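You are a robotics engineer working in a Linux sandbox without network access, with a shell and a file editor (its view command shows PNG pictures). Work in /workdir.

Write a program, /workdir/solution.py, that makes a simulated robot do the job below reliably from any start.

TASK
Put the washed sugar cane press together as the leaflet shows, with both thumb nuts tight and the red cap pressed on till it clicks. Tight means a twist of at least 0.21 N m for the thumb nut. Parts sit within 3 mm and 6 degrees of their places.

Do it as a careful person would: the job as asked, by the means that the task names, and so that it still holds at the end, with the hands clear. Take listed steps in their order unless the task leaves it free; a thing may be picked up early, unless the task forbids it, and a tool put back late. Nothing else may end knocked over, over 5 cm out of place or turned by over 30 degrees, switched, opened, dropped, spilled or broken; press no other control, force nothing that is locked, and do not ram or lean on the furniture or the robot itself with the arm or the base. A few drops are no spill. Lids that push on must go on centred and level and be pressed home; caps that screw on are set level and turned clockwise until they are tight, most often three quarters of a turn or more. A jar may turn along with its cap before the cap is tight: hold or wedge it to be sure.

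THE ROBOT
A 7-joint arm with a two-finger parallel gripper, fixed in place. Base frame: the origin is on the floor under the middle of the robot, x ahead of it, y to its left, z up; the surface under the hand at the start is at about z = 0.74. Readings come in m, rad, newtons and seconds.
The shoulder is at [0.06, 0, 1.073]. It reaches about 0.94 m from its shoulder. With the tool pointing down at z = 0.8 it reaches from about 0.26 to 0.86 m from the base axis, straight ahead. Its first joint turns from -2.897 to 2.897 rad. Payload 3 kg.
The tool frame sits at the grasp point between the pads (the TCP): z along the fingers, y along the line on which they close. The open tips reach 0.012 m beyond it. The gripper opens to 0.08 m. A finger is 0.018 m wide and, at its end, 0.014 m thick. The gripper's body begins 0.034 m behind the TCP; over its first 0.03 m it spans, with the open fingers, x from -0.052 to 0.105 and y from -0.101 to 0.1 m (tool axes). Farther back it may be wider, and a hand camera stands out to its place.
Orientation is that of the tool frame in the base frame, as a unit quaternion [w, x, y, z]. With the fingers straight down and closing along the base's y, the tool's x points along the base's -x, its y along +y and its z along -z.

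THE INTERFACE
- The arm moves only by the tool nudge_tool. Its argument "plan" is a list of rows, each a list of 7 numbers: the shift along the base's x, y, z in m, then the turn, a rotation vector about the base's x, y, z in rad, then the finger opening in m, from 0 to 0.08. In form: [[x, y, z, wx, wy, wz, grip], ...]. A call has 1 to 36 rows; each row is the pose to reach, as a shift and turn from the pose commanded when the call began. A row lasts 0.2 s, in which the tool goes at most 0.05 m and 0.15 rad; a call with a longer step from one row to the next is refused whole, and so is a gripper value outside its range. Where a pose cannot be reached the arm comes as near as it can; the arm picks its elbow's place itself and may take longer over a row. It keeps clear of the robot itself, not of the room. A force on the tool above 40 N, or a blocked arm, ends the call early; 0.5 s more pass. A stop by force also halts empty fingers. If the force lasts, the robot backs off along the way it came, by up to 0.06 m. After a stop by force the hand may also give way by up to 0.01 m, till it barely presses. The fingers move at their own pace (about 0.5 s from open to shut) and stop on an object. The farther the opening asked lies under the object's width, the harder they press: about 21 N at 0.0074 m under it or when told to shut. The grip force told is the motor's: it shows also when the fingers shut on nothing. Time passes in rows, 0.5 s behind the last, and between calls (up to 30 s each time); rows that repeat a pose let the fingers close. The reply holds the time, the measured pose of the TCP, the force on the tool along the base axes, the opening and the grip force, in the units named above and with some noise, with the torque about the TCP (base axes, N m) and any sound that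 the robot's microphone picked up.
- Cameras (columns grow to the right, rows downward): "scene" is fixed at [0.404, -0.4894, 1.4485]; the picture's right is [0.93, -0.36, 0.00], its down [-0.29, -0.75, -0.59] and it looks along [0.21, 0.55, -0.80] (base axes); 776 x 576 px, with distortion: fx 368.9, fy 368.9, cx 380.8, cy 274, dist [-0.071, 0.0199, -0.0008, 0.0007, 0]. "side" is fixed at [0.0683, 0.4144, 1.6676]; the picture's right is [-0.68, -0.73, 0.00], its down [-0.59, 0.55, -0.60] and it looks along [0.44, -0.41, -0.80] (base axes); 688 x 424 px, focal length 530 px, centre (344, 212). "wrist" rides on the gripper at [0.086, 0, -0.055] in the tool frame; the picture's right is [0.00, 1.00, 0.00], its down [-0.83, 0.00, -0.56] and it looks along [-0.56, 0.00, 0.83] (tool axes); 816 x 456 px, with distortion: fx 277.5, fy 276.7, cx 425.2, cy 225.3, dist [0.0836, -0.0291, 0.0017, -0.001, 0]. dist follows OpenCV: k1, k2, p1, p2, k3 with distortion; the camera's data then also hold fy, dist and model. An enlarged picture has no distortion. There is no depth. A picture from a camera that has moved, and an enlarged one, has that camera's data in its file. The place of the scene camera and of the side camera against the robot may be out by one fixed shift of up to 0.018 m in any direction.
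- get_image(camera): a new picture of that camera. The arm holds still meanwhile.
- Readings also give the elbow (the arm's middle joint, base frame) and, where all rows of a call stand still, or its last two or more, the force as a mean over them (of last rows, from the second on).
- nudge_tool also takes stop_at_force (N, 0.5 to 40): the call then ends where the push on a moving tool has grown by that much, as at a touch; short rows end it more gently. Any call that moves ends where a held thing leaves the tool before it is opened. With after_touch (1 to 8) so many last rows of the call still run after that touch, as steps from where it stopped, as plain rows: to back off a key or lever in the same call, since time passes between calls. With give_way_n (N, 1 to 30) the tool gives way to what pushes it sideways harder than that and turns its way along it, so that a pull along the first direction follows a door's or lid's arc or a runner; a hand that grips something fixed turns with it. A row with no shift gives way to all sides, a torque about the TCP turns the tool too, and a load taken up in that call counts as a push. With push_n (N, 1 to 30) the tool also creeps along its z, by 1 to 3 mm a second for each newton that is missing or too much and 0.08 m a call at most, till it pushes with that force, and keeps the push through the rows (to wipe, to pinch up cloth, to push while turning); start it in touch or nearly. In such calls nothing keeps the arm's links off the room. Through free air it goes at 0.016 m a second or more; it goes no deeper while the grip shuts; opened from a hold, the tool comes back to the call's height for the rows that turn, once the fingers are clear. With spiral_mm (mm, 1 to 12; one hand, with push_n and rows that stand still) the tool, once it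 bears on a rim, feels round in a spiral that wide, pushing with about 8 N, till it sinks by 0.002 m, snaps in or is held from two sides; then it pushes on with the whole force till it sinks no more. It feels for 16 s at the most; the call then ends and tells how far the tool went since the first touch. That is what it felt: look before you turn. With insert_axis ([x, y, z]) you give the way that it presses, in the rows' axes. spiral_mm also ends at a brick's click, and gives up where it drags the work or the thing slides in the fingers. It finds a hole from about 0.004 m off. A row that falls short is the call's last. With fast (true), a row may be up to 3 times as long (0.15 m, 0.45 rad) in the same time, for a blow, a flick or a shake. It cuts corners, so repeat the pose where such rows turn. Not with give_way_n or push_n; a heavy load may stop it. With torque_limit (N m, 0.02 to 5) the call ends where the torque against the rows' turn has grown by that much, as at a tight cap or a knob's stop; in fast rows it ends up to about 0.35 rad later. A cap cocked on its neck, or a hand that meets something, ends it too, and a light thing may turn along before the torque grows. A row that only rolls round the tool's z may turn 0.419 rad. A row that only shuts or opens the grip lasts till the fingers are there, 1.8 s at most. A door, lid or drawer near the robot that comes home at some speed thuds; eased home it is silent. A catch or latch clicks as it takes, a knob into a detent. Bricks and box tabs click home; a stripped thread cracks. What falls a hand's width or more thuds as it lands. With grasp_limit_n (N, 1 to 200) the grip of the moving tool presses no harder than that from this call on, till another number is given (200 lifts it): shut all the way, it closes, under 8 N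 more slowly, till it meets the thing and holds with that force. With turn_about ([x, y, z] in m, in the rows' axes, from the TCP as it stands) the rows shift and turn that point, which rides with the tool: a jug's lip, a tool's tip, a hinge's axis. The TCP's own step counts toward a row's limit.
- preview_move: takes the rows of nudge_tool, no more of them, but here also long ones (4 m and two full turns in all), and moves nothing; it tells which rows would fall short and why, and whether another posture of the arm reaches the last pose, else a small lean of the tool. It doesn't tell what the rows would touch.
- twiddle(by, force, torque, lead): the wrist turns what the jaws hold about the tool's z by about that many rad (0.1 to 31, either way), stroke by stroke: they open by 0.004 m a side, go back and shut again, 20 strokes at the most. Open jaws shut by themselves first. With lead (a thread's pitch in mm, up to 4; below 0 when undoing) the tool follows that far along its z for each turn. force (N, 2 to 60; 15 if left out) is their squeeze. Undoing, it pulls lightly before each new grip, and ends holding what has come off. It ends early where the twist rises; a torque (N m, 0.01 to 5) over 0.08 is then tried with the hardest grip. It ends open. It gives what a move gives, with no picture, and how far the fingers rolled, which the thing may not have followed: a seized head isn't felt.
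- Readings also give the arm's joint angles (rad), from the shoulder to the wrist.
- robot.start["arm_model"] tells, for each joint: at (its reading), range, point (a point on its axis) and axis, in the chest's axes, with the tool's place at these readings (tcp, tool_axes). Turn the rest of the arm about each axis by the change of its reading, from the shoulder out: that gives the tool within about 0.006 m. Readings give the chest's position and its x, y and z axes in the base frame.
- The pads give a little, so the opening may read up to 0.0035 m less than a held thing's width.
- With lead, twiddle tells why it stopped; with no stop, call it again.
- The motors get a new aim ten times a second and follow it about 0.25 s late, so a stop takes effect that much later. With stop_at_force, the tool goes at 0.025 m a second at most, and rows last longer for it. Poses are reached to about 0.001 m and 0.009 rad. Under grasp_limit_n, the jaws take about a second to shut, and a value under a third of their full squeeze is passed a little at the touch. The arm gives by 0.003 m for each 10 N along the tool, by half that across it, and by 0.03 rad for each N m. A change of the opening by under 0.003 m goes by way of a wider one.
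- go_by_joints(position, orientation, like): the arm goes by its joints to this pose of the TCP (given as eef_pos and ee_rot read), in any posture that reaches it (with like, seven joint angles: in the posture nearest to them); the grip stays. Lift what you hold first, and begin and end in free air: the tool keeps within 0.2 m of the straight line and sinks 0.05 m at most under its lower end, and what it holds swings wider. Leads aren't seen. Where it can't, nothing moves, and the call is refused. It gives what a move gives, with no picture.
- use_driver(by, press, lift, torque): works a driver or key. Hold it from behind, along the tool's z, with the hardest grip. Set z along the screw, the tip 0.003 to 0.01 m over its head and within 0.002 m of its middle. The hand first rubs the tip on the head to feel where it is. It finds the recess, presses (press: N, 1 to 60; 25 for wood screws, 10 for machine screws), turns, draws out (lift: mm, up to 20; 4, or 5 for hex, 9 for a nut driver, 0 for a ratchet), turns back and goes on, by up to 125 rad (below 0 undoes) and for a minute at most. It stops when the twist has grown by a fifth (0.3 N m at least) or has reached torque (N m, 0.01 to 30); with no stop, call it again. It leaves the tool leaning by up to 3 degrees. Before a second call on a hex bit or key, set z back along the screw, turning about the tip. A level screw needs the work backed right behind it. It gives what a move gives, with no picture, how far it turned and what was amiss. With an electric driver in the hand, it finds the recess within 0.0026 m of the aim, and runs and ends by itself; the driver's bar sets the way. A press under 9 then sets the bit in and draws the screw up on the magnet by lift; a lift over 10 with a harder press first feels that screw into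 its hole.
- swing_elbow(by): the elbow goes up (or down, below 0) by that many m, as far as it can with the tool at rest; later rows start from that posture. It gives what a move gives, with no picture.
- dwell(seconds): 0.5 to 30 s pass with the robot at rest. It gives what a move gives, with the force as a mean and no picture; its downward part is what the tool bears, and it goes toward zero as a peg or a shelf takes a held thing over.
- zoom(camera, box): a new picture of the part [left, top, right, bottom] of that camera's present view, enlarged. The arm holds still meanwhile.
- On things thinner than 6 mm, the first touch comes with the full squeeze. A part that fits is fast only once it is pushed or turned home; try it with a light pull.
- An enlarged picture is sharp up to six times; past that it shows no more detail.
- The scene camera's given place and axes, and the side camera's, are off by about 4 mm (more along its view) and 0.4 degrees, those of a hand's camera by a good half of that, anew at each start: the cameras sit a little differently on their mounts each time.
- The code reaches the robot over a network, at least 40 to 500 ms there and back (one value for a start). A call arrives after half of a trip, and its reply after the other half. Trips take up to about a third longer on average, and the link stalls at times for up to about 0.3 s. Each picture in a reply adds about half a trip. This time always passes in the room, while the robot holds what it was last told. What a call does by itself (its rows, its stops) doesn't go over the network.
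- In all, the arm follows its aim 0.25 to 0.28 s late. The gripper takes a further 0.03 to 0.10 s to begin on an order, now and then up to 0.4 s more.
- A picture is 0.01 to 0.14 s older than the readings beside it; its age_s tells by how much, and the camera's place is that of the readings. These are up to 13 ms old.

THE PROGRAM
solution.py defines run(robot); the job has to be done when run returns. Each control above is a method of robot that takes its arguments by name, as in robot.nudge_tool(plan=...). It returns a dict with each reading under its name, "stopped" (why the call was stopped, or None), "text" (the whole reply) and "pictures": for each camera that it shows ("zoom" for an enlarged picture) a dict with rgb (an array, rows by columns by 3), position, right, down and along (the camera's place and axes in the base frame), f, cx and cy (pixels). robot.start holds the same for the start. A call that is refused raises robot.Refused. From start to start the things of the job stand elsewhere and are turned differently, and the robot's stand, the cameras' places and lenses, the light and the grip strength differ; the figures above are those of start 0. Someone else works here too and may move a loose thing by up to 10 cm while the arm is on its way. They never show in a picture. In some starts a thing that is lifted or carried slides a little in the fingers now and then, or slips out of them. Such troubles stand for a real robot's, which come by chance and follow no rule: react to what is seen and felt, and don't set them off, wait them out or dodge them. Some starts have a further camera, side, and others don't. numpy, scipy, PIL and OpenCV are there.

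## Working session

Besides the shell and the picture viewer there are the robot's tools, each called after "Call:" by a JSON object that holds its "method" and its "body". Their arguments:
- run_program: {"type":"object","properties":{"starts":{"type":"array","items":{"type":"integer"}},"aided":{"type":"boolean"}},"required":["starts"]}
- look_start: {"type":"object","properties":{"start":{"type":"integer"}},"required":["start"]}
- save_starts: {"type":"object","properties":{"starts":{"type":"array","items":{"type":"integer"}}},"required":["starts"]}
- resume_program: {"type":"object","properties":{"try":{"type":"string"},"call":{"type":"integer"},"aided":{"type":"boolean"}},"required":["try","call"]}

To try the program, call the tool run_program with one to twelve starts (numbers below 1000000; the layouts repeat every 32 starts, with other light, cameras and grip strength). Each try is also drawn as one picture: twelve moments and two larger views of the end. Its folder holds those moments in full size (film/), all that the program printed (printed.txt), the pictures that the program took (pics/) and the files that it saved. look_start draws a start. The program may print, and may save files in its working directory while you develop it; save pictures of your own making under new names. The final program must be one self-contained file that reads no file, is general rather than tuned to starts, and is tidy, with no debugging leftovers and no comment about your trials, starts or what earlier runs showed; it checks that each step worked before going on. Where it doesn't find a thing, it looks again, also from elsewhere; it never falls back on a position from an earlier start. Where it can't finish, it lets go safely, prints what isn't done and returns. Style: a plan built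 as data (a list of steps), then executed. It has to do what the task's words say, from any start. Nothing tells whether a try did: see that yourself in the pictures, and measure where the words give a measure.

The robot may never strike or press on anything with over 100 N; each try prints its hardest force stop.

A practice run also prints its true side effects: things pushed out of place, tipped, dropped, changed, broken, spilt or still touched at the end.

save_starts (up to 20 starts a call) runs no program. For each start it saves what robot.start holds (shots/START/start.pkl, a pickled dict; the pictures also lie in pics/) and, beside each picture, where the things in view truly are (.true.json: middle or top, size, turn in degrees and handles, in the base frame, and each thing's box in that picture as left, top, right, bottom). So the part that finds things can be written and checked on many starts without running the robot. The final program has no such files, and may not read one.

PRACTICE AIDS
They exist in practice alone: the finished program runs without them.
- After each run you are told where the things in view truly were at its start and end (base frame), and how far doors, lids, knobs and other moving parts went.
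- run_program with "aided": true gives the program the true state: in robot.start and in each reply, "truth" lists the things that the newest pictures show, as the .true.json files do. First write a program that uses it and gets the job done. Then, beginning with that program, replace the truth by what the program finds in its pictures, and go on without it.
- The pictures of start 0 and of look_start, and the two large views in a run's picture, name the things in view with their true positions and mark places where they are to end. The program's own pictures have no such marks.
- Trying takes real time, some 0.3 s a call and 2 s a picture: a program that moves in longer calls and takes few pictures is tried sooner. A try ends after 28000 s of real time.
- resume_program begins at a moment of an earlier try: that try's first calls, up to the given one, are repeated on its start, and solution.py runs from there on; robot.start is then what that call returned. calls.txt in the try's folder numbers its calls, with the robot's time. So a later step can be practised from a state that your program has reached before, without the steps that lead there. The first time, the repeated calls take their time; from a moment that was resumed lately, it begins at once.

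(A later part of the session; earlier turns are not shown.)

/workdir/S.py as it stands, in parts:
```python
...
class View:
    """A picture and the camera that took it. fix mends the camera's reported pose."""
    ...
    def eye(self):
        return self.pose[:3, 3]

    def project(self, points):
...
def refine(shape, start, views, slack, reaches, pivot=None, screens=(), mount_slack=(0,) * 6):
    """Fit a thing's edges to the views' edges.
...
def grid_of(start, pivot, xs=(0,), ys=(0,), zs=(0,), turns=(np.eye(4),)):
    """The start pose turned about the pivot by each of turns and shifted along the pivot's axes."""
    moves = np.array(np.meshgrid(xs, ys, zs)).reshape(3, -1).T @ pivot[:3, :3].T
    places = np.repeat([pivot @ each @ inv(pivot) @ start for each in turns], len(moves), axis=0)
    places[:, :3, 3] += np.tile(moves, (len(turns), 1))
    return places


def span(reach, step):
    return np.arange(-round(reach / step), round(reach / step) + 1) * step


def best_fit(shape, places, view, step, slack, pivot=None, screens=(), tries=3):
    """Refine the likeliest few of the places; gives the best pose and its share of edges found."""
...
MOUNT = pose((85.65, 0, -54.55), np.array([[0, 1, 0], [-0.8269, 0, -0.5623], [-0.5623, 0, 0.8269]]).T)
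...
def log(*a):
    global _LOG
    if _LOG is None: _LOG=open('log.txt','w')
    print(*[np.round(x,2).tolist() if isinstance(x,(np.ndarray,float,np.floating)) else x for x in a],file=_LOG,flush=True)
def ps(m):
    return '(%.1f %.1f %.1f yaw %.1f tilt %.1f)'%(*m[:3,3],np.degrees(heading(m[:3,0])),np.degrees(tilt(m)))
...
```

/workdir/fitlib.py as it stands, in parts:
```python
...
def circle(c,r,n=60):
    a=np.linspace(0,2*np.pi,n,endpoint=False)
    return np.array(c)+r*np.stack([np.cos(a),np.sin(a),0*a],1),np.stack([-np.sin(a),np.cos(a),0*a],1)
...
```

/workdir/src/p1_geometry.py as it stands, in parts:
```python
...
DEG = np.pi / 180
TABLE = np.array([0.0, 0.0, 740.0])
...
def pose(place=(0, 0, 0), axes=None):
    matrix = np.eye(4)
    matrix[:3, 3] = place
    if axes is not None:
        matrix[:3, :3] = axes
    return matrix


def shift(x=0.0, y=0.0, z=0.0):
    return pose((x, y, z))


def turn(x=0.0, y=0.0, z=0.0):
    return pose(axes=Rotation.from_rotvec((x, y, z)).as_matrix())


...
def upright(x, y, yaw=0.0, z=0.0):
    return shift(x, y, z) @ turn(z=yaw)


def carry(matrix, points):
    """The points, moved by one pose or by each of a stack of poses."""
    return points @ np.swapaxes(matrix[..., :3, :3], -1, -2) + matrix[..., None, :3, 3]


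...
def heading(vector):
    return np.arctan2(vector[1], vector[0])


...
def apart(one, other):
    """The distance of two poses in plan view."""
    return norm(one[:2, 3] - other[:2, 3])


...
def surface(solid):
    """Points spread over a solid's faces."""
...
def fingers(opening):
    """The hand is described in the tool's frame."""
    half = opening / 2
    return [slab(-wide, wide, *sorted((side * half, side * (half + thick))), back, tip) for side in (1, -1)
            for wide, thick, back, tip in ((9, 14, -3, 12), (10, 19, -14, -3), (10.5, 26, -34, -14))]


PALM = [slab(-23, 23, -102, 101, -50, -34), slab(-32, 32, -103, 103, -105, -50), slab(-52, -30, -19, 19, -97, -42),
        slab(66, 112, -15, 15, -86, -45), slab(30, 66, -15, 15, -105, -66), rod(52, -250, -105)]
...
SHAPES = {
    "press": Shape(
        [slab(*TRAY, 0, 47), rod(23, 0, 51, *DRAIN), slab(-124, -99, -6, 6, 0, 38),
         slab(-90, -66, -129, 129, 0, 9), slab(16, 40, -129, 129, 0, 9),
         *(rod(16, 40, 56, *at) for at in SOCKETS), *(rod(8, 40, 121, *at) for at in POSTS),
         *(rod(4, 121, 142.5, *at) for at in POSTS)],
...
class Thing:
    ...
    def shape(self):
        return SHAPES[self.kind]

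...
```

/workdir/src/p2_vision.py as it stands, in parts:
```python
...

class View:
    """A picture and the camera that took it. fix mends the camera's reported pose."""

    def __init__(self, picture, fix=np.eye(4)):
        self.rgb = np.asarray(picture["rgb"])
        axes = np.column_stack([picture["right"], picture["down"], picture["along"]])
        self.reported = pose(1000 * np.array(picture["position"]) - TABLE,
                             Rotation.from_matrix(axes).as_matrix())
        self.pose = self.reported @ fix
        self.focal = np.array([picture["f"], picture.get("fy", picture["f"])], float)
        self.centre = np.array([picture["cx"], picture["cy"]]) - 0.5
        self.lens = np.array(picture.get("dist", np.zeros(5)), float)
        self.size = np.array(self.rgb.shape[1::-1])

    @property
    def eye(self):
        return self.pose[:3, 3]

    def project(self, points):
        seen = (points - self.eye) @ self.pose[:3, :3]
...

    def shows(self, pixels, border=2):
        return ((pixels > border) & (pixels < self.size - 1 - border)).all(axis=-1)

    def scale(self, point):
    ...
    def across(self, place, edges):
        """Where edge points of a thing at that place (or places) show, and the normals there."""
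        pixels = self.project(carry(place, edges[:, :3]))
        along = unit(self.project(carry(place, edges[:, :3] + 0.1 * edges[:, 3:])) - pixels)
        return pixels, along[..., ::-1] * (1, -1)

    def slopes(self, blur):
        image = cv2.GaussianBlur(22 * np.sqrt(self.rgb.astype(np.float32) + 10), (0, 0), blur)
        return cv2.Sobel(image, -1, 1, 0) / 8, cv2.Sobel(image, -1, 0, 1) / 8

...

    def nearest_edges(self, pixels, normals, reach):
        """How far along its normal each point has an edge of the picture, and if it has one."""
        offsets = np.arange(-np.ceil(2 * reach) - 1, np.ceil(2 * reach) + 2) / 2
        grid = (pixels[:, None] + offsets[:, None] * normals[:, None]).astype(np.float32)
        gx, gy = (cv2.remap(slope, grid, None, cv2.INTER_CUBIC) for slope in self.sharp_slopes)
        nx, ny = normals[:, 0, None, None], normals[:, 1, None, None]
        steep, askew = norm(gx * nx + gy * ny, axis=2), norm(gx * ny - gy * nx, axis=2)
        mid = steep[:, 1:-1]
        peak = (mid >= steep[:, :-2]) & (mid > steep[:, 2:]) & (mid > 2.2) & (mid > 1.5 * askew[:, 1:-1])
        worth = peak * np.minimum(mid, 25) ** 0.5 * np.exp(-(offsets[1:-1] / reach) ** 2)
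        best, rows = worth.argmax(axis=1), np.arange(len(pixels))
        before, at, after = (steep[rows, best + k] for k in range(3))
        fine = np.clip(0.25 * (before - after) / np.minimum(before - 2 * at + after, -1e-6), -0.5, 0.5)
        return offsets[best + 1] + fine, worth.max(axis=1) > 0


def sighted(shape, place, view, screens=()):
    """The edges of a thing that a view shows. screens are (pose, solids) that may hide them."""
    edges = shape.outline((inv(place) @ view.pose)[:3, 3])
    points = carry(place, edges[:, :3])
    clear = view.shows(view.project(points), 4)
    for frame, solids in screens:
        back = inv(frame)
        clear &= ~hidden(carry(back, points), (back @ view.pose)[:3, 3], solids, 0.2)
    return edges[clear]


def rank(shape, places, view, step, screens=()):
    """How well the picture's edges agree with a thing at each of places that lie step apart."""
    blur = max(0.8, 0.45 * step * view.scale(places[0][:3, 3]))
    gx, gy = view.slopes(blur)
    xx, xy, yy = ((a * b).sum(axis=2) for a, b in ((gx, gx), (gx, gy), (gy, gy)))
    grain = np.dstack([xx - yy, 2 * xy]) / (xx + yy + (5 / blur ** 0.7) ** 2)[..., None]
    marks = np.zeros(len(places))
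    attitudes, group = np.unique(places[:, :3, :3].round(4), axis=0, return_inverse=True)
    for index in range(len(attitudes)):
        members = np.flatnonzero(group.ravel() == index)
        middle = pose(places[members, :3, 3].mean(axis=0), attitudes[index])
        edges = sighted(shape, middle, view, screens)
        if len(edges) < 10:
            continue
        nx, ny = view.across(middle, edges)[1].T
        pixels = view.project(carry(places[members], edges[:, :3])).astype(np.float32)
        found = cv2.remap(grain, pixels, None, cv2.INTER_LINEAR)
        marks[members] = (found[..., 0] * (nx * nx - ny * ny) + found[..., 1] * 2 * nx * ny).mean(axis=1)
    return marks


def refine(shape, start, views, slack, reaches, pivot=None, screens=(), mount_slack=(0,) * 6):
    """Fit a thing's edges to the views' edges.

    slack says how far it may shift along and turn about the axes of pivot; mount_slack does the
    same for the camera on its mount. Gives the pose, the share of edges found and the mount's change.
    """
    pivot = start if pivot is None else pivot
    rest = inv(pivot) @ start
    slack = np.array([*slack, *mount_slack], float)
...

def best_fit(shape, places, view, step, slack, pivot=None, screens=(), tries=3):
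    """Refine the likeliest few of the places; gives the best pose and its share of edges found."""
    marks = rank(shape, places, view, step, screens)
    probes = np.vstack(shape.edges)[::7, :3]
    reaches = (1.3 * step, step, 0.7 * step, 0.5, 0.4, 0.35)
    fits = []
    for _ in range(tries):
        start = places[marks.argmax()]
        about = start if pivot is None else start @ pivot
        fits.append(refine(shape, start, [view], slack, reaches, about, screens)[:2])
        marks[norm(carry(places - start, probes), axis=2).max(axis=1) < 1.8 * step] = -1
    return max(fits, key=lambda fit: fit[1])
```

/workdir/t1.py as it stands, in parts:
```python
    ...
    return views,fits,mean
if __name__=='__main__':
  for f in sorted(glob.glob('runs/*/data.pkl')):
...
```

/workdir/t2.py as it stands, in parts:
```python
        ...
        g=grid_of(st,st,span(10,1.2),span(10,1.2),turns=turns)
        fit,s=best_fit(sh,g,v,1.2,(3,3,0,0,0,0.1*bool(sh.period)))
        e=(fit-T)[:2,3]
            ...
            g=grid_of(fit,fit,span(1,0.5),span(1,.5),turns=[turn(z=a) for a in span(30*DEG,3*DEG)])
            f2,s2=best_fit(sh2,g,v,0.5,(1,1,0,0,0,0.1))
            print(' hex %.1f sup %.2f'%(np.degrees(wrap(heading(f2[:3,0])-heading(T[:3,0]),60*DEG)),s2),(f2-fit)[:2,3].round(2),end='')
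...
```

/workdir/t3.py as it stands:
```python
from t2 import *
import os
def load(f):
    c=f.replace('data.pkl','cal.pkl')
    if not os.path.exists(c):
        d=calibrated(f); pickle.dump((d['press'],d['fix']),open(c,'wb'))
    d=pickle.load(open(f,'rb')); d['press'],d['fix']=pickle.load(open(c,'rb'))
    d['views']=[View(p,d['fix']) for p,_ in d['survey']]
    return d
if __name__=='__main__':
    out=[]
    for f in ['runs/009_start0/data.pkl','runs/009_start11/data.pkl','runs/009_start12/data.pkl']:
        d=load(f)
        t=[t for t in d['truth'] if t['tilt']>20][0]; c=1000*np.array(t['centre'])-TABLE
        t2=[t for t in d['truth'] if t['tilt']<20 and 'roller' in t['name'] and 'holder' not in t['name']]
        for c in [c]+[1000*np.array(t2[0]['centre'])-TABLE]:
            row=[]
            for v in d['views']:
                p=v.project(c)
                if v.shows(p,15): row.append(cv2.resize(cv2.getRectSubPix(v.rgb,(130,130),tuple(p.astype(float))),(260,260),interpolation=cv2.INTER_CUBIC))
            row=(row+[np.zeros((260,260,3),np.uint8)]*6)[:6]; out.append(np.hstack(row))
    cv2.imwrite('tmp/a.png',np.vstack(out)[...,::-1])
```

View /workdir/tmp/a.png

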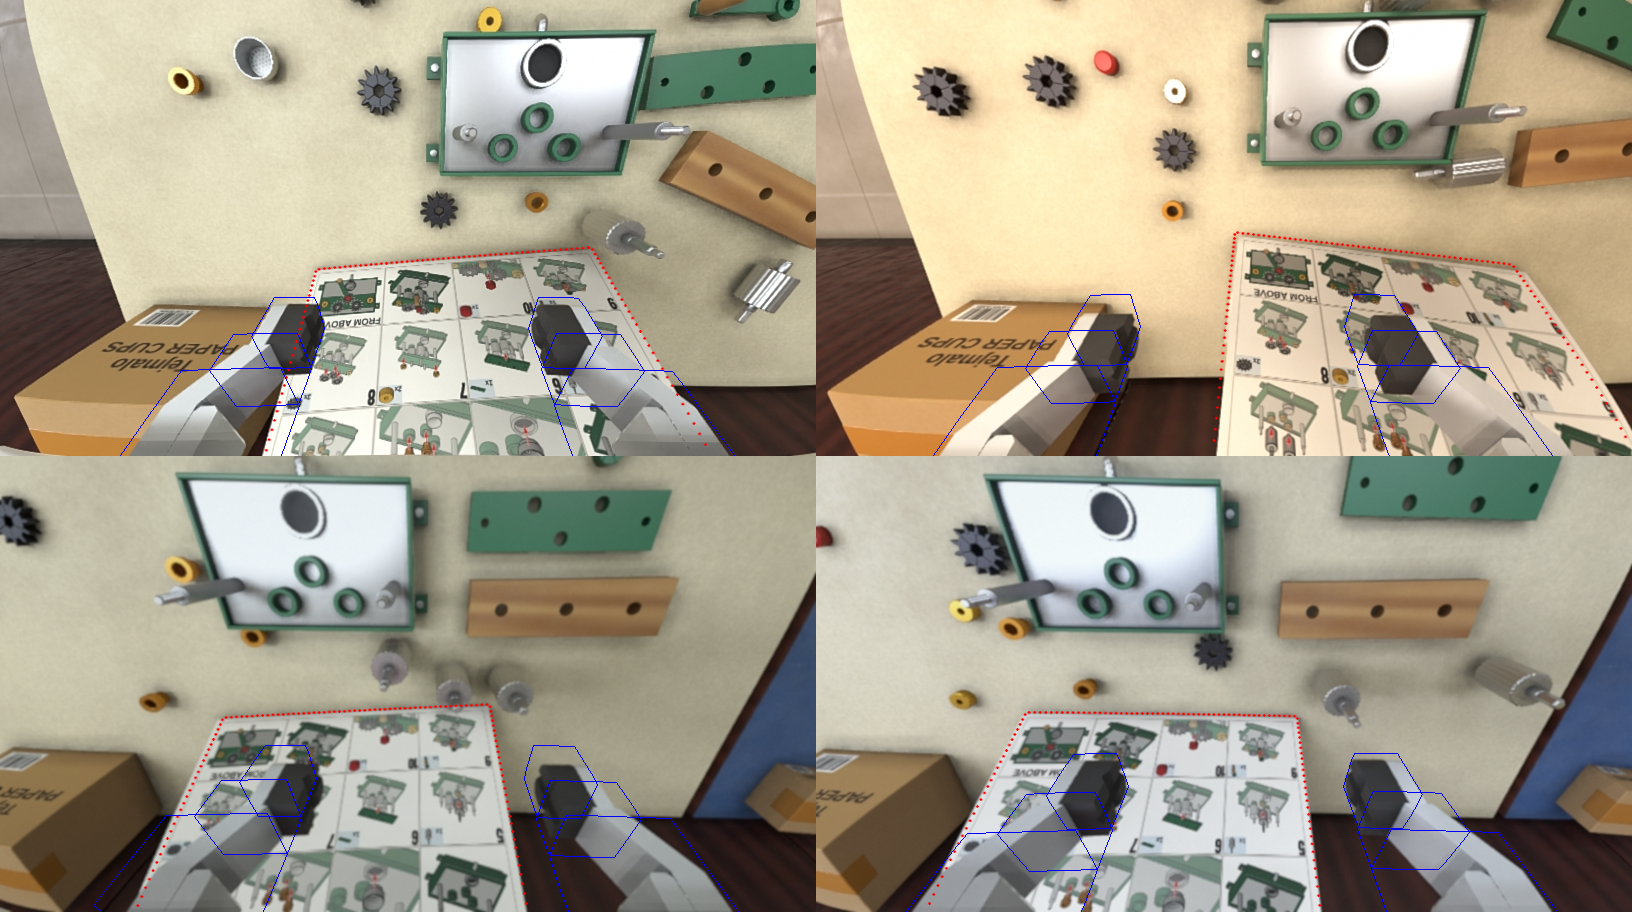

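```bash
cd /workdir && cat > t5.py <<'E'
from t3 import *
for f in sorted(glob.glob('runs/*/data.pkl')):
    d=load(f); st=d['start']; w=st['pictures']['wrist']; v=View(w); fix=d['fix']
    q=st['ee_rot']; tool=pose(1000*np.array(st['eef_pos'])-TABLE,Rotation.from_quat([*q[1:],q[0]]).as_matrix())
    m=inv(tool)@v.reported
    print(f[9:-9],m[:3,3].round(1),m[:3,2].round(3),w.get('model'),w['rgb'].shape[:2],np.round([w['f'],w['cx'],w['cy']]),np.round(w.get('dist',[0,0])[:2],2),'fix',fix[:3,3].round(1),(1000*Rotation.from_matrix(fix[:3,:3]).as_rotvec()).round(0),'z %.1f'%d['press'][2,3],[p.get('model') for p in st['pictures'].values()])
E
python3 t5.py
```

```text
start1 [ 85.    0.4 -54.7] [-0.562 -0.     0.827] radial (456, 816) [278. 425. 225.] [ 0.08 -0.03] fix [ 0.5 -1.8  2.3] [-1.  0.  1.] z -0.4 ['radial', 'radial', None]
start0 [ 85.9   0.6 -54.7] [-0.562  0.001  0.827] radial (456, 816) [278. 425. 225.] [ 0.08 -0.03] fix [-0.3  0.4 -3.1] [ 4. -4.  0.] z 0.4 ['radial', 'radial', None]
start11 [ 86.   -0.5 -54.8] [-0.561 -0.001  0.828] radial (456, 816) [278. 425. 225.] [ 0.08 -0.03] fix [ 1.9 -0.6  1.3] [ 2. -4. -0.] z 0.4 ['radial', 'radial', None]
start12 [ 84.7   0.2 -54.6] [-0.563  0.001  0.827] radial (456, 816) [278. 425. 225.] [ 0.08 -0.03] fix [1.4 0.5 1.1] [ 4.  2. -1.] z 0.8 ['radial', 'radial', None]
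start10 [ 85.9   0.8 -54.3] [-0.563 -0.     0.826] radial (456, 816) [278. 425. 225.] [ 0.08 -0.03] fix [-1.1  0.8 -2.8] [-1.  3. -2.] z 1.1 ['radial', 'radial', None]
start14 [ 84.9   0.  -54.4] [-0.563  0.001  0.826] radial (456, 816) [278. 425. 225.] [ 0.08 -0.03] fix [ 3.2  2.8 -3.4] [ 6. -6. -1.] z -0.3 ['radial', 'radial', None]
start15 [ 85.3  -0.6 -54.5] [-0.562 -0.     0.827] radial (456, 816) [278. 425. 225.] [ 0.08 -0.03] fix [ 0.2 -1.9  7. ] [ 1. -2.  1.] z -0.8 ['radial', 'radial', None]
start2 [ 84.9  -0.5 -54.6] [-0.563  0.001  0.826] radial (456, 816) [278. 425. 225.] [ 0.08 -0.03] fix [-0.7 -0.6  4.8] [ 2. -2.  0.] z 0.6 ['radial', 'radial', None]
start3 [ 85.2  -0.8 -54.8] [-0.562  0.     0.827] radial (456, 816) [278. 425. 225.] [ 0.08 -0.03] fix [1.6 3.8 1.2] [ 8. -3. -1.] z 1.3 ['radial', 'radial', None]
start5 [ 86.2  -0.4 -54.7] [-0.563 -0.001  0.826] radial (456, 816) [278. 425. 225.] [ 0.08 -0.03] fix [-2.5  0.6 -1.5] [ 5.  5. -2.] z -0.3 ['radial', 'radial', None]
start7 [ 85.7  -1.1 -54.4] [-0.562  0.001  0.827] radial (456, 816) [278. 425. 225.] [ 0.08 -0.03] fix [ 3.5  4.9 -1.5] [ 17. -15.  -1.] z 0.9 ['radial', 'radial', None]
start9 [ 86.5  -0.2 -54.6] [-0.563  0.001  0.827] radial (456, 816) [278. 425. 225.] [ 0.08 -0.03] fix [1.7 1.7 2.8] [2. 0. 1.] z 0.0 ['radial', 'radial', None]
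```

```bash
cd /workdir && cat > t5.py <<'E'
from t3 import *
out=[]
for f in sorted(glob.glob('runs/*/data.pkl')):
    d=load(f); v=d['views'][3]; tool=v.reported@inv(MOUNT); row=[]
    for x0 in (240,510):
        im=cv2.resize(v.rgb[280:410,x0:x0+100,::-1],None,fx=2.2,fy=2.2,interpolation=cv2.INTER_CUBIC)
        for fix,col in ((np.eye(4),(0,0,255)),(d['fix'],(0,255,0))):
            v.pose=v.reported@fix
            for p in v.project(carry(tool,np.array([[x,y,z] for x,z in ((9,12),(9,-8),(-9,12)) for y in (-40,40)],float))):
                cv2.circle(im,tuple(((p-(x0,280)+.5)*2.2).astype(int)),2,col,-1)
        row.append(im)
    im=np.hstack(row); cv2.putText(im,f[9:-9],(4,14),0,.5,(255,0,255)); out.append(im)
cv2.imwrite('tmp/a.png',np.vstack([np.hstack(out[i:i+4]) for i in (0,4,8)]))
E
python3 t5.py
```

```text
(no output)
```

View /workdir/tmp/a.png

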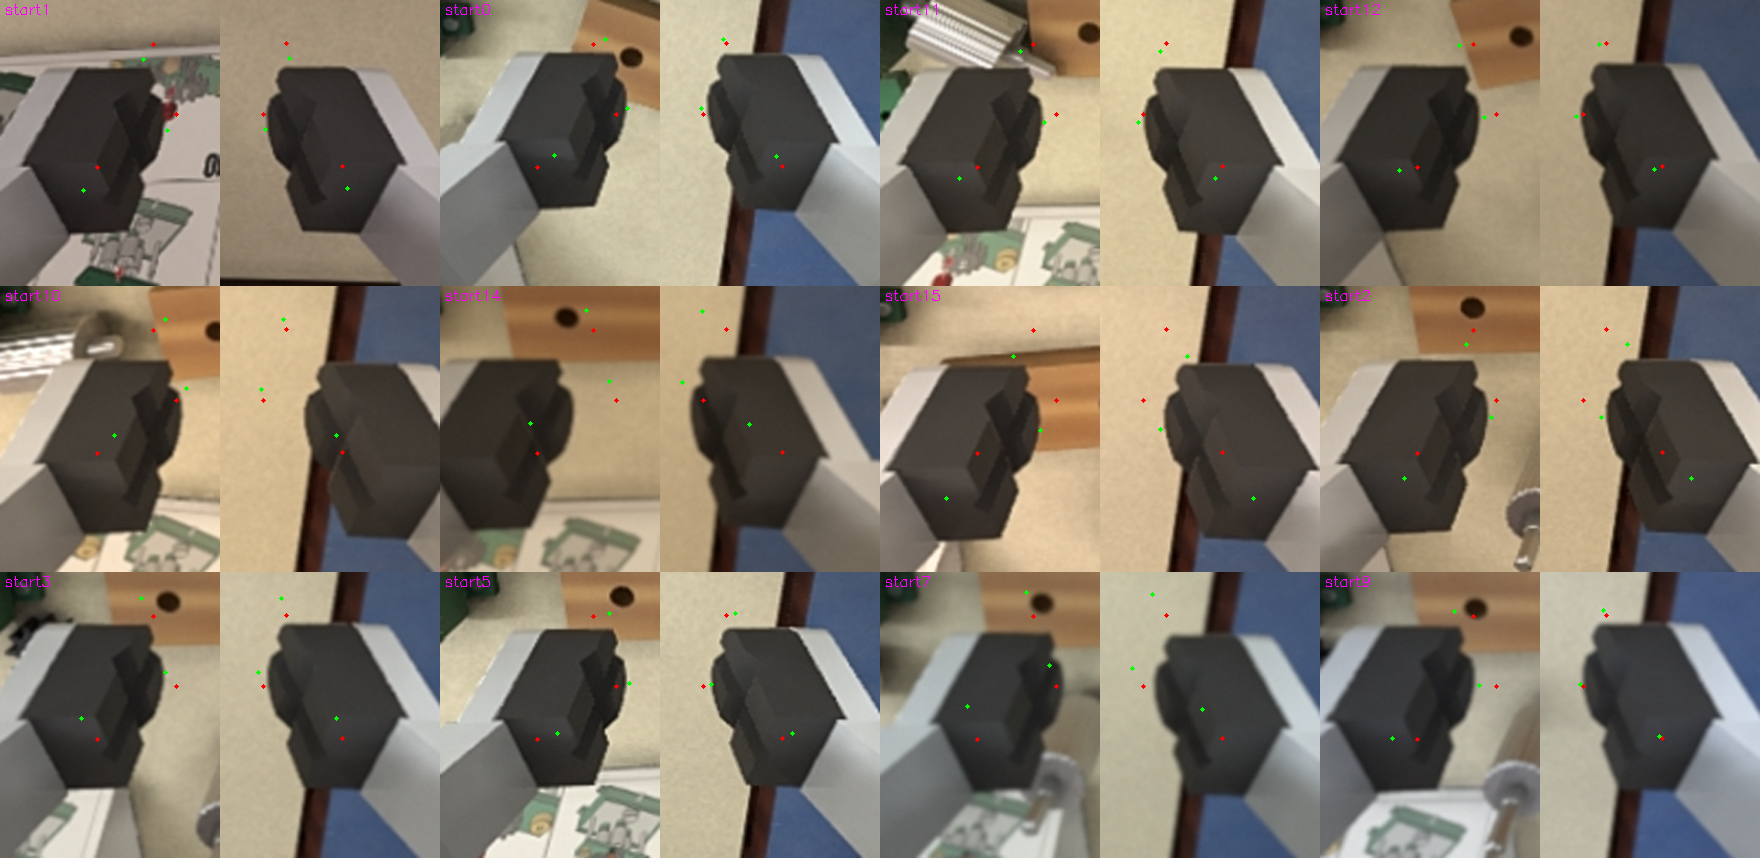

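```bash
cd /workdir && cat > t6.py <<'E'
from t1 import *
P=SHAPES['press']
def calib2(d,verbose=False):
    views=[View(p) for p in d['cal']]; press=d['press']; fits=[]
    for v in views:
        g=grid_of(press,press,span(34,2),span(34,2),turns=[turn(z=a) for a in span(6*DEG,3*DEG)])
        fits.append(best_fit(P,g,v,2,(8,8,8,0.01,0.01,0.05)))
    if verbose: print([(f[:3,3].round().tolist(),round(s,2)) for f,s in fits])
    rows=np.vstack([np.hstack([np.eye(3),-v.pose[:3,:3]]) for v in views]+[[0,0,2,0,0,0]])
    x=np.linalg.lstsq(rows,np.concatenate([f[:3,3] for f,_ in fits]+[[0]]),rcond=None)[0]
    press=upright(*x[:2],heading(sum(f[:3,0] for f,_ in fits)),x[2]); fix=shift(*x[3:])
    for v in views: v.pose=v.reported@fix
    p,s,f2=refine(P,press,views,(5,5,1.5,0.003,0.003,0.05),(1.5,1,0.7,0.5,0.5,0.4,0.35),mount_slack=(4,4,4,0.006,0.006,0.006))
    if verbose: print('   ',ps(p),round(s,2),x[3:].round(1),(fix@f2)[:3,3].round(1),(1000*Rotation.from_matrix(f2[:3,:3]).as_rotvec()).round(0))
    return p,fix@f2
if __name__=='__main__':
  for f in sorted(glob.glob('runs/*/data.pkl')):
    d=pickle.load(open(f,'rb')); print(f[9:-9],end=' ')
    pickle.dump(calib2(d,True),open(f.replace('data','cal'),'wb'))
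E
python3 t6.py | sed 's/np.float64//g' && python3 t5.py
```

```text
start1 [([481.0, 382.0, 2.0], (0.97)), ([482.0, 382.0, 2.0], (0.84)), ([481.0, 383.0, 2.0], (0.94)), ([480.0, 382.0, 2.0], (0.97))]
    (481.3 382.4 -0.5 yaw 45.0 tilt 0.0) 0.93 [ 0.6 -1.5  1.7] [ 0.5 -1.8  2.4] [-1.  0.  0.]
start0 [([612.0, -22.0, -2.0], (0.97)), ([612.0, -17.0, -2.0], (0.89)), ([608.0, -17.0, -2.0], (0.91)), ([608.0, -21.0, -3.0], (0.96))]
    (609.7 -19.2 0.4 yaw -0.4 tilt 0.1) 0.92 [-1.4 -1.1 -3. ] [-0.3  0.4 -3.1] [ 4. -4.  0.]
start11 [([409.0, 381.0, 2.0], (0.97)), ([410.0, 382.0, 2.0], (0.85)), ([410.0, 382.0, 2.0], (0.91)), ([408.0, 381.0, 1.0], (0.96))]
    (409.5 381.5 0.3 yaw 44.7 tilt 0.0) 0.92 [ 0.7 -1.4  1.5] [ 1.9 -0.7  1.4] [ 2. -4. -0.]
start12 [([481.0, 381.0, 2.0], (0.92)), ([483.0, 382.0, 2.0], (0.83)), ([483.0, 384.0, 2.0], (0.91)), ([480.0, 384.0, 1.0], (0.81))]
    (481.8 382.6 0.6 yaw 45.1 tilt 0.1) 0.86 [ 1.8 -1.1  1.5] [1.4 0.4 1.2] [ 4.  1. -1.]
start10 [([483.0, 317.0, 6.0], (0.95)), ([476.0, 315.0, 6.0], (0.86)), ([479.0, 308.0, 6.0], (0.88)), ([484.0, 309.0, 5.0], (0.88))]
    (480.5 312.2 0.5 yaw 44.7 tilt 0.1) 0.87 [-4.4 -1.8  5.6] [-3.4 -0.1  5.4] [ 4. -3. -1.]
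start14 [([514.0, 486.0, 4.0], (0.9)), ([520.0, 485.0, 5.0], (0.69)), ([521.0, 491.0, 4.0], (0.91)), ([514.0, 491.0, 4.0], (0.71))]
    (517.3 488.6 -0.1 yaw 45.1 tilt 0.2) 0.79 [ 4.1 -1.   4.5] [ 3.9 -1.3  4.6] [-1.  1. -2.]
start15 [([611.0, -69.0, 6.0], (0.95)), ([609.0, -70.0, 7.0], (0.88)), ([610.0, -72.0, 6.0], (0.89)), ([611.0, -71.0, 6.0], (0.95))]
    (610.4 -70.7 -0.9 yaw -0.1 tilt 0.1) 0.9 [-0.4 -1.9  6.1] [ 0.2 -2.   7.1] [ 1. -2.  1.]
start2 [([511.0, 232.0, 5.0], (0.96)), ([509.0, 230.0, 6.0], (0.92)), ([511.0, 228.0, 5.0], (0.96)), ([512.0, 229.0, 5.0], (0.92))]
    (510.8 229.6 0.4 yaw -0.0 tilt 0.1) 0.94 [-1.3 -1.6  5.2] [-0.7 -0.8  5.1] [ 2. -2.  0.]
start3 [([550.0, 382.0, 1.0], (0.94)), ([551.0, 380.0, 2.0], (0.82)), ([554.0, 380.0, 1.0], (0.86)), ([552.0, 383.0, 1.0], (0.89))]
    (551.7 381.0 1.1 yaw 45.0 tilt 0.0) 0.87 [0.7 0.9 2. ] [1.6 3.7 1.3] [ 8. -3. -1.]
start5 [([711.0, -72.0, -1.0], (0.98)), ([712.0, -70.0, -1.0], (0.86)), ([709.0, -69.0, -1.0], (0.89)), ([708.0, -72.0, -2.0], (0.93))]
    (710.0 -70.6 -0.2 yaw 0.1 tilt 0.1) 0.92 [-1.2 -0.9 -1.9] [-2.6  0.6 -1.5] [ 5.  5. -2.]
start7 [([343.0, 524.0, 1.0], (0.79)), ([338.0, 526.0, 0.0], (0.67)), ([337.0, 521.0, -0.0], (0.72)), ([341.0, 520.0, -1.0], (0.67))]
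    (339.6 522.7 0.1 yaw 44.6 tilt 0.1) 0.72 [-2.2 -1.9 -1.2] [-1.7  0.1 -1. ] [ 6. -2.  0.]
start9 [([707.0, -18.0, 2.0], (0.88)), ([707.0, -23.0, 3.0], (0.64)), ([712.0, -22.0, 2.0], (0.79)), ([711.0, -19.0, 1.0], (0.73))]
    (709.5 -20.3 -0.1 yaw 0.1 tilt 0.1) 0.75 [1.8 1.1 2.9] [1.7 1.6 2.9] [2. 0. 1.]
```

View /workdir/tmp/a.png

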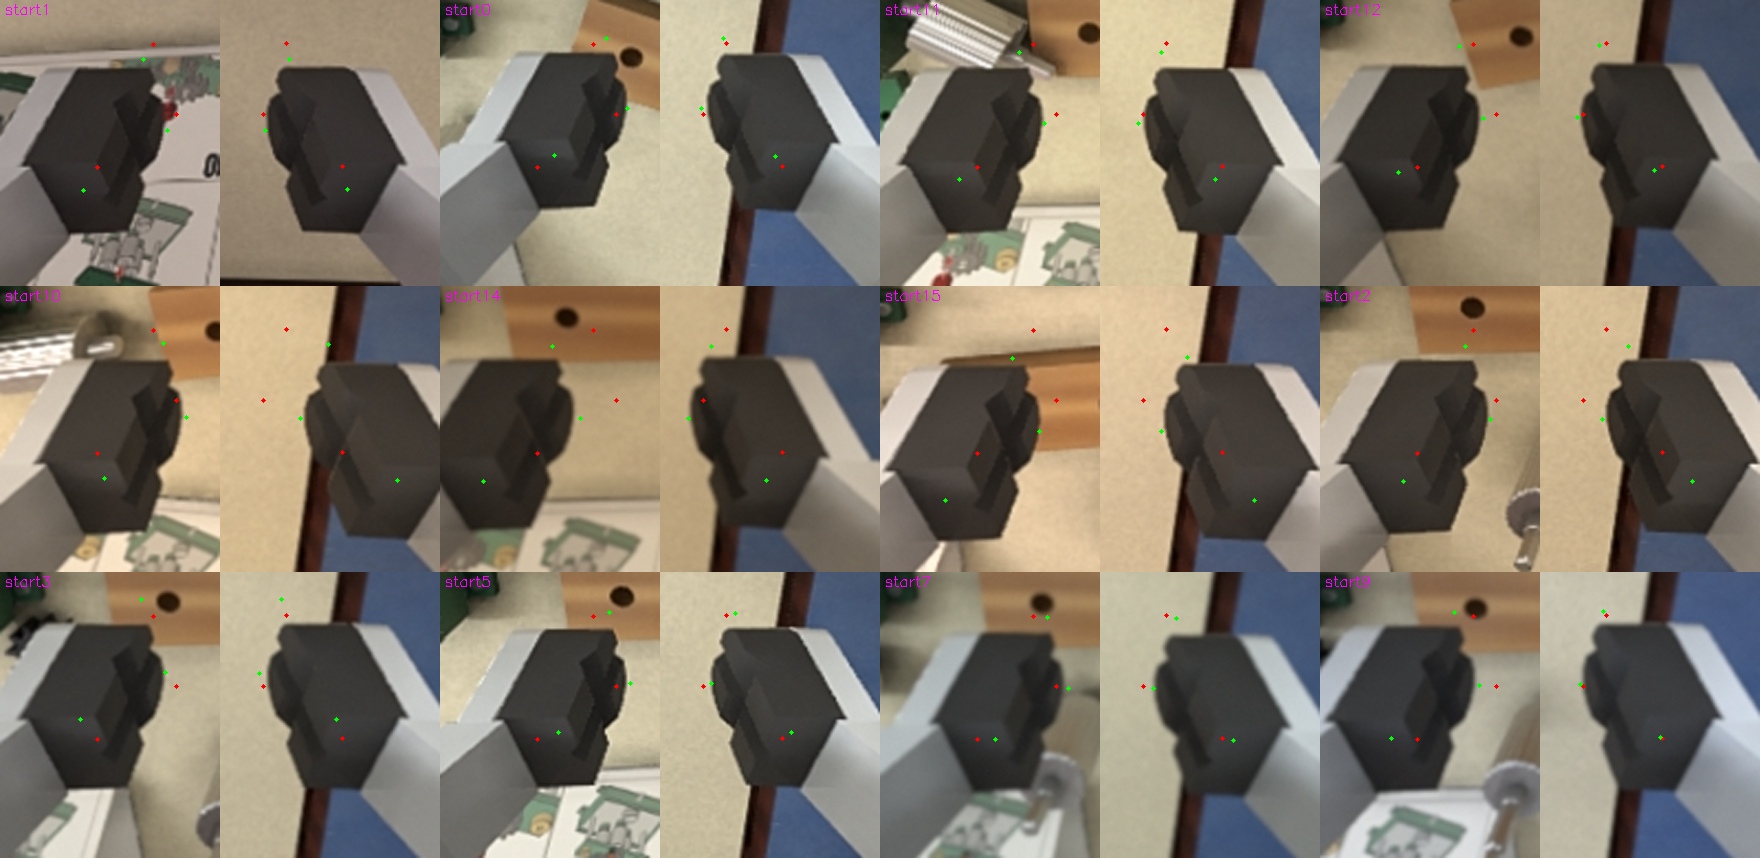

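```bash
cd /workdir && python3 - <<'E'
s=open('src/p2_vision.py').read()
s=s.replace('''    def __init__(self, picture, fix=np.eye(4)):
        self.rgb''','''    def __init__(self, picture, fix=np.eye(4), opening=None):
        self.rgb''')
s=s.replace('''        self.size = np.array(self.rgb.shape[1::-1])
''','''        self.size = np.array(self.rgb.shape[1::-1])
        self.grains = {}
        self.clear = np.ones(self.rgb.shape[:2], np.float32)
        for solid in fingers(opening) if opening is not None else ():
            corners = self.project(carry(self.reported @ inv(MOUNT), surface(solid)))
            cv2.fillConvexPoly(self.clear, cv2.convexHull(corners.astype(np.int32)), 0)
''')
s=s.replace('''    def shows(self, pixels, border=2):
        return ((pixels > border) & (pixels < self.size - 1 - border)).all(axis=-1)
''','''    def shows(self, points):
        return look_up(self.clear, self.project(points)) > 0.99
''')
s=s.replace('''    def nearest_edges(''','''    def grain(self, blur):
        """The direction of the edges, as the cosine and sine of its double, fading where they are faint."""
        if blur not in self.grains:
            gx, gy = self.slopes(blur)
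            xx, xy, yy = ((a * b).sum(axis=2) for a, b in ((gx, gx), (gx, gy), (gy, gy)))
            self.grains[blur] = np.dstack([xx - yy, 2 * xy]) / (xx + yy + 25 / blur ** 1.4)[..., None]
        return self.grains[blur]

    def nearest_edges(''')
s=s.replace('''class View:''','''def look_up(image, pixels):
    grid = np.atleast_2d(pixels[..., 0]).astype(np.float32), np.atleast_2d(pixels[..., 1]).astype(np.float32)
    return cv2.remap(image, *grid, cv2.INTER_LINEAR).reshape(pixels.shape[:-1] + image.shape[2:])


class View:''')
s=s.replace("clear = view.shows(view.project(points), 4)","clear = view.shows(points)")
a=s.index('def rank(');b=s.index('def refine(')
s=s[:a]+'''def rank(shape, places, views, step, screens=()):
    """How well the views' edges agree with a thing at each of places that lie step apart."""
    marks = np.zeros(len(places))
    attitudes, group = np.unique(places[:, :3, :3].round(4), axis=0, return_inverse=True)
    for index, attitude in enumerate(attitudes):
        members = np.flatnonzero(group.ravel() == index)
        middle, weight = pose(places[members, :3, 3].mean(axis=0), attitude), 1e-6
        for view in views:
            edges = sighted(shape, middle, view, screens)
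            if len(edges) >= 10:
                scale = view.scale(middle[:3, 3])
                nx, ny = view.across(middle, edges)[1].T
                grain = view.grain(1.5 ** round(np.log(max(1, 0.45 * step * scale)) / np.log(1.5)))
                found = look_up(grain, view.project(carry(places[members], edges[:, :3])))
                marks[members] += scale * (found[..., 0] @ (nx * nx - ny * ny) + found[..., 1] @ (2 * nx * ny))
                weight += scale * len(edges)
        marks[members] /= weight
    return marks


'''+s[b:]
s=s.replace('def best_fit(shape, places, view, step','def best_fit(shape, places, views, step').replace("rank(shape, places, view, step, screens)\n    probes","rank(shape, places, views, step, screens)\n    probes").replace("refine(shape, start, [view], slack, reaches, about","refine(shape, start, views, slack, reaches, about")
open('src/p2_vision.py','w').write(s)
s=open('src/p4_arm.py').read()
m=[l for l in s.splitlines(True) if l.startswith('MOUNT')][0]
open('src/p4_arm.py','w').write(s.replace(m,''))
s=open('src/p1_geometry.py').read()
s=s.replace("PALM = [",m+"PALM = [")
open('src/p1_geometry.py','w').write(s)
E
sed -i 's/best_fit(P,g,v,/best_fit(P,g,[v],/; s/best_fit(sh,g,v,/best_fit(sh,g,[v],/; s/best_fit(sh2,g,v,/best_fit(sh2,g,[v],/' t1.py t2.py t6.py; sed -i "s/View(p,d\['fix'\]) for p,_/View(p,d['fix'],80) for p,_/" t3.py
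cat > src/p3_detect.py <<'E'


# ---------------------------------------------------------------- finding things

CELL = 3.0


class Chart:
    """A piece of the table seen from above, put together from views."""

    def __init__(self, frame, bounds, views):
        self.frame, self.views = frame, views
        x, y = np.meshgrid(np.arange(*bounds[:2], CELL), np.arange(*bounds[2:], CELL))
        self.cells = np.dstack([x, y, 0 * x])
        self.tints = [self.classify(view) for view in views]

    def points(self, z):
        return carry(self.frame, self.cells + (0, 0, z))

    def classify(self, view):
        """Masks of a view's colours, judged against the table's colour."""
        image = np.log(cv2.GaussianBlur(view.rgb.astype(np.float32), (0, 0), 0.7) + 8)
        green = (image[..., 1] - image[..., 0] > 0.11) & (image[..., 1] - image[..., 2] > 0.03)
        ground = self.points(0)[::6, ::6]
        seen = look_up(image, view.project(ground))[view.shows(ground)]
        r, g, b = cv2.split(image - np.median(seen, axis=0).astype(np.float32) if len(seen) else image)
        red = r - g > 0.6
        gold = (g - b > 0.22) & ~red & ~green
        plain = ~(red | gold | green)
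        busy = norm(np.concatenate(view.slopes(1.0), axis=2), axis=2) > 7
        steel = plain & ((g - b < -0.09) | busy)
        return {"green": green, "red": red, "gold": gold, "dark": plain & (g < -0.6), "steel": steel,
                "table": plain & ~steel}

    def tint(self, name, z):
        """How much of a colour each cell shows at a height, over all views that see it."""
        total, weight, points = 0.0, 1e-3, self.points(z)
        for view, masks in zip(self.views, self.tints):
            pixels = view.project(points)
            sharpness = (400 / norm(points - view.eye, axis=2)) ** 2
            total = total + sharpness * look_up(masks[name] * view.clear, pixels)
            weight = weight + sharpness * look_up(view.clear, pixels)
        return (total / weight).astype(np.float32)
E
python3 build.py lib && cat > t7.py <<'E'
from t3 import *
rows=[]
for s in (0,10,7,14):
    d=load(glob.glob(f'runs/*_start{s}/data.pkl')[0]); t=time.time()
    c=Chart(d['press'],(-330,420,-640,640),d['views'])
    a=np.dstack([c.tint('dark',10),c.tint('green',10),c.tint('red',10)]); g=c.tint('gold',12); a[...,1]+=g;a[...,2]+=g
    rows.append(np.vstack([a.transpose(1,0,2)]+[np.dstack([c.tint(n,z).T]*3) for n,z in(('table',0),('steel',20),('steel',70))])); print(time.time()-t)
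cv2.imwrite('tmp/a.png',np.clip(255*np.hstack(rows),0,255).astype(np.uint8))
E
python3 t7.py
```

```text
0.747248649597168
0.7039875984191895
0.6670715808868408
0.6313464641571045
```

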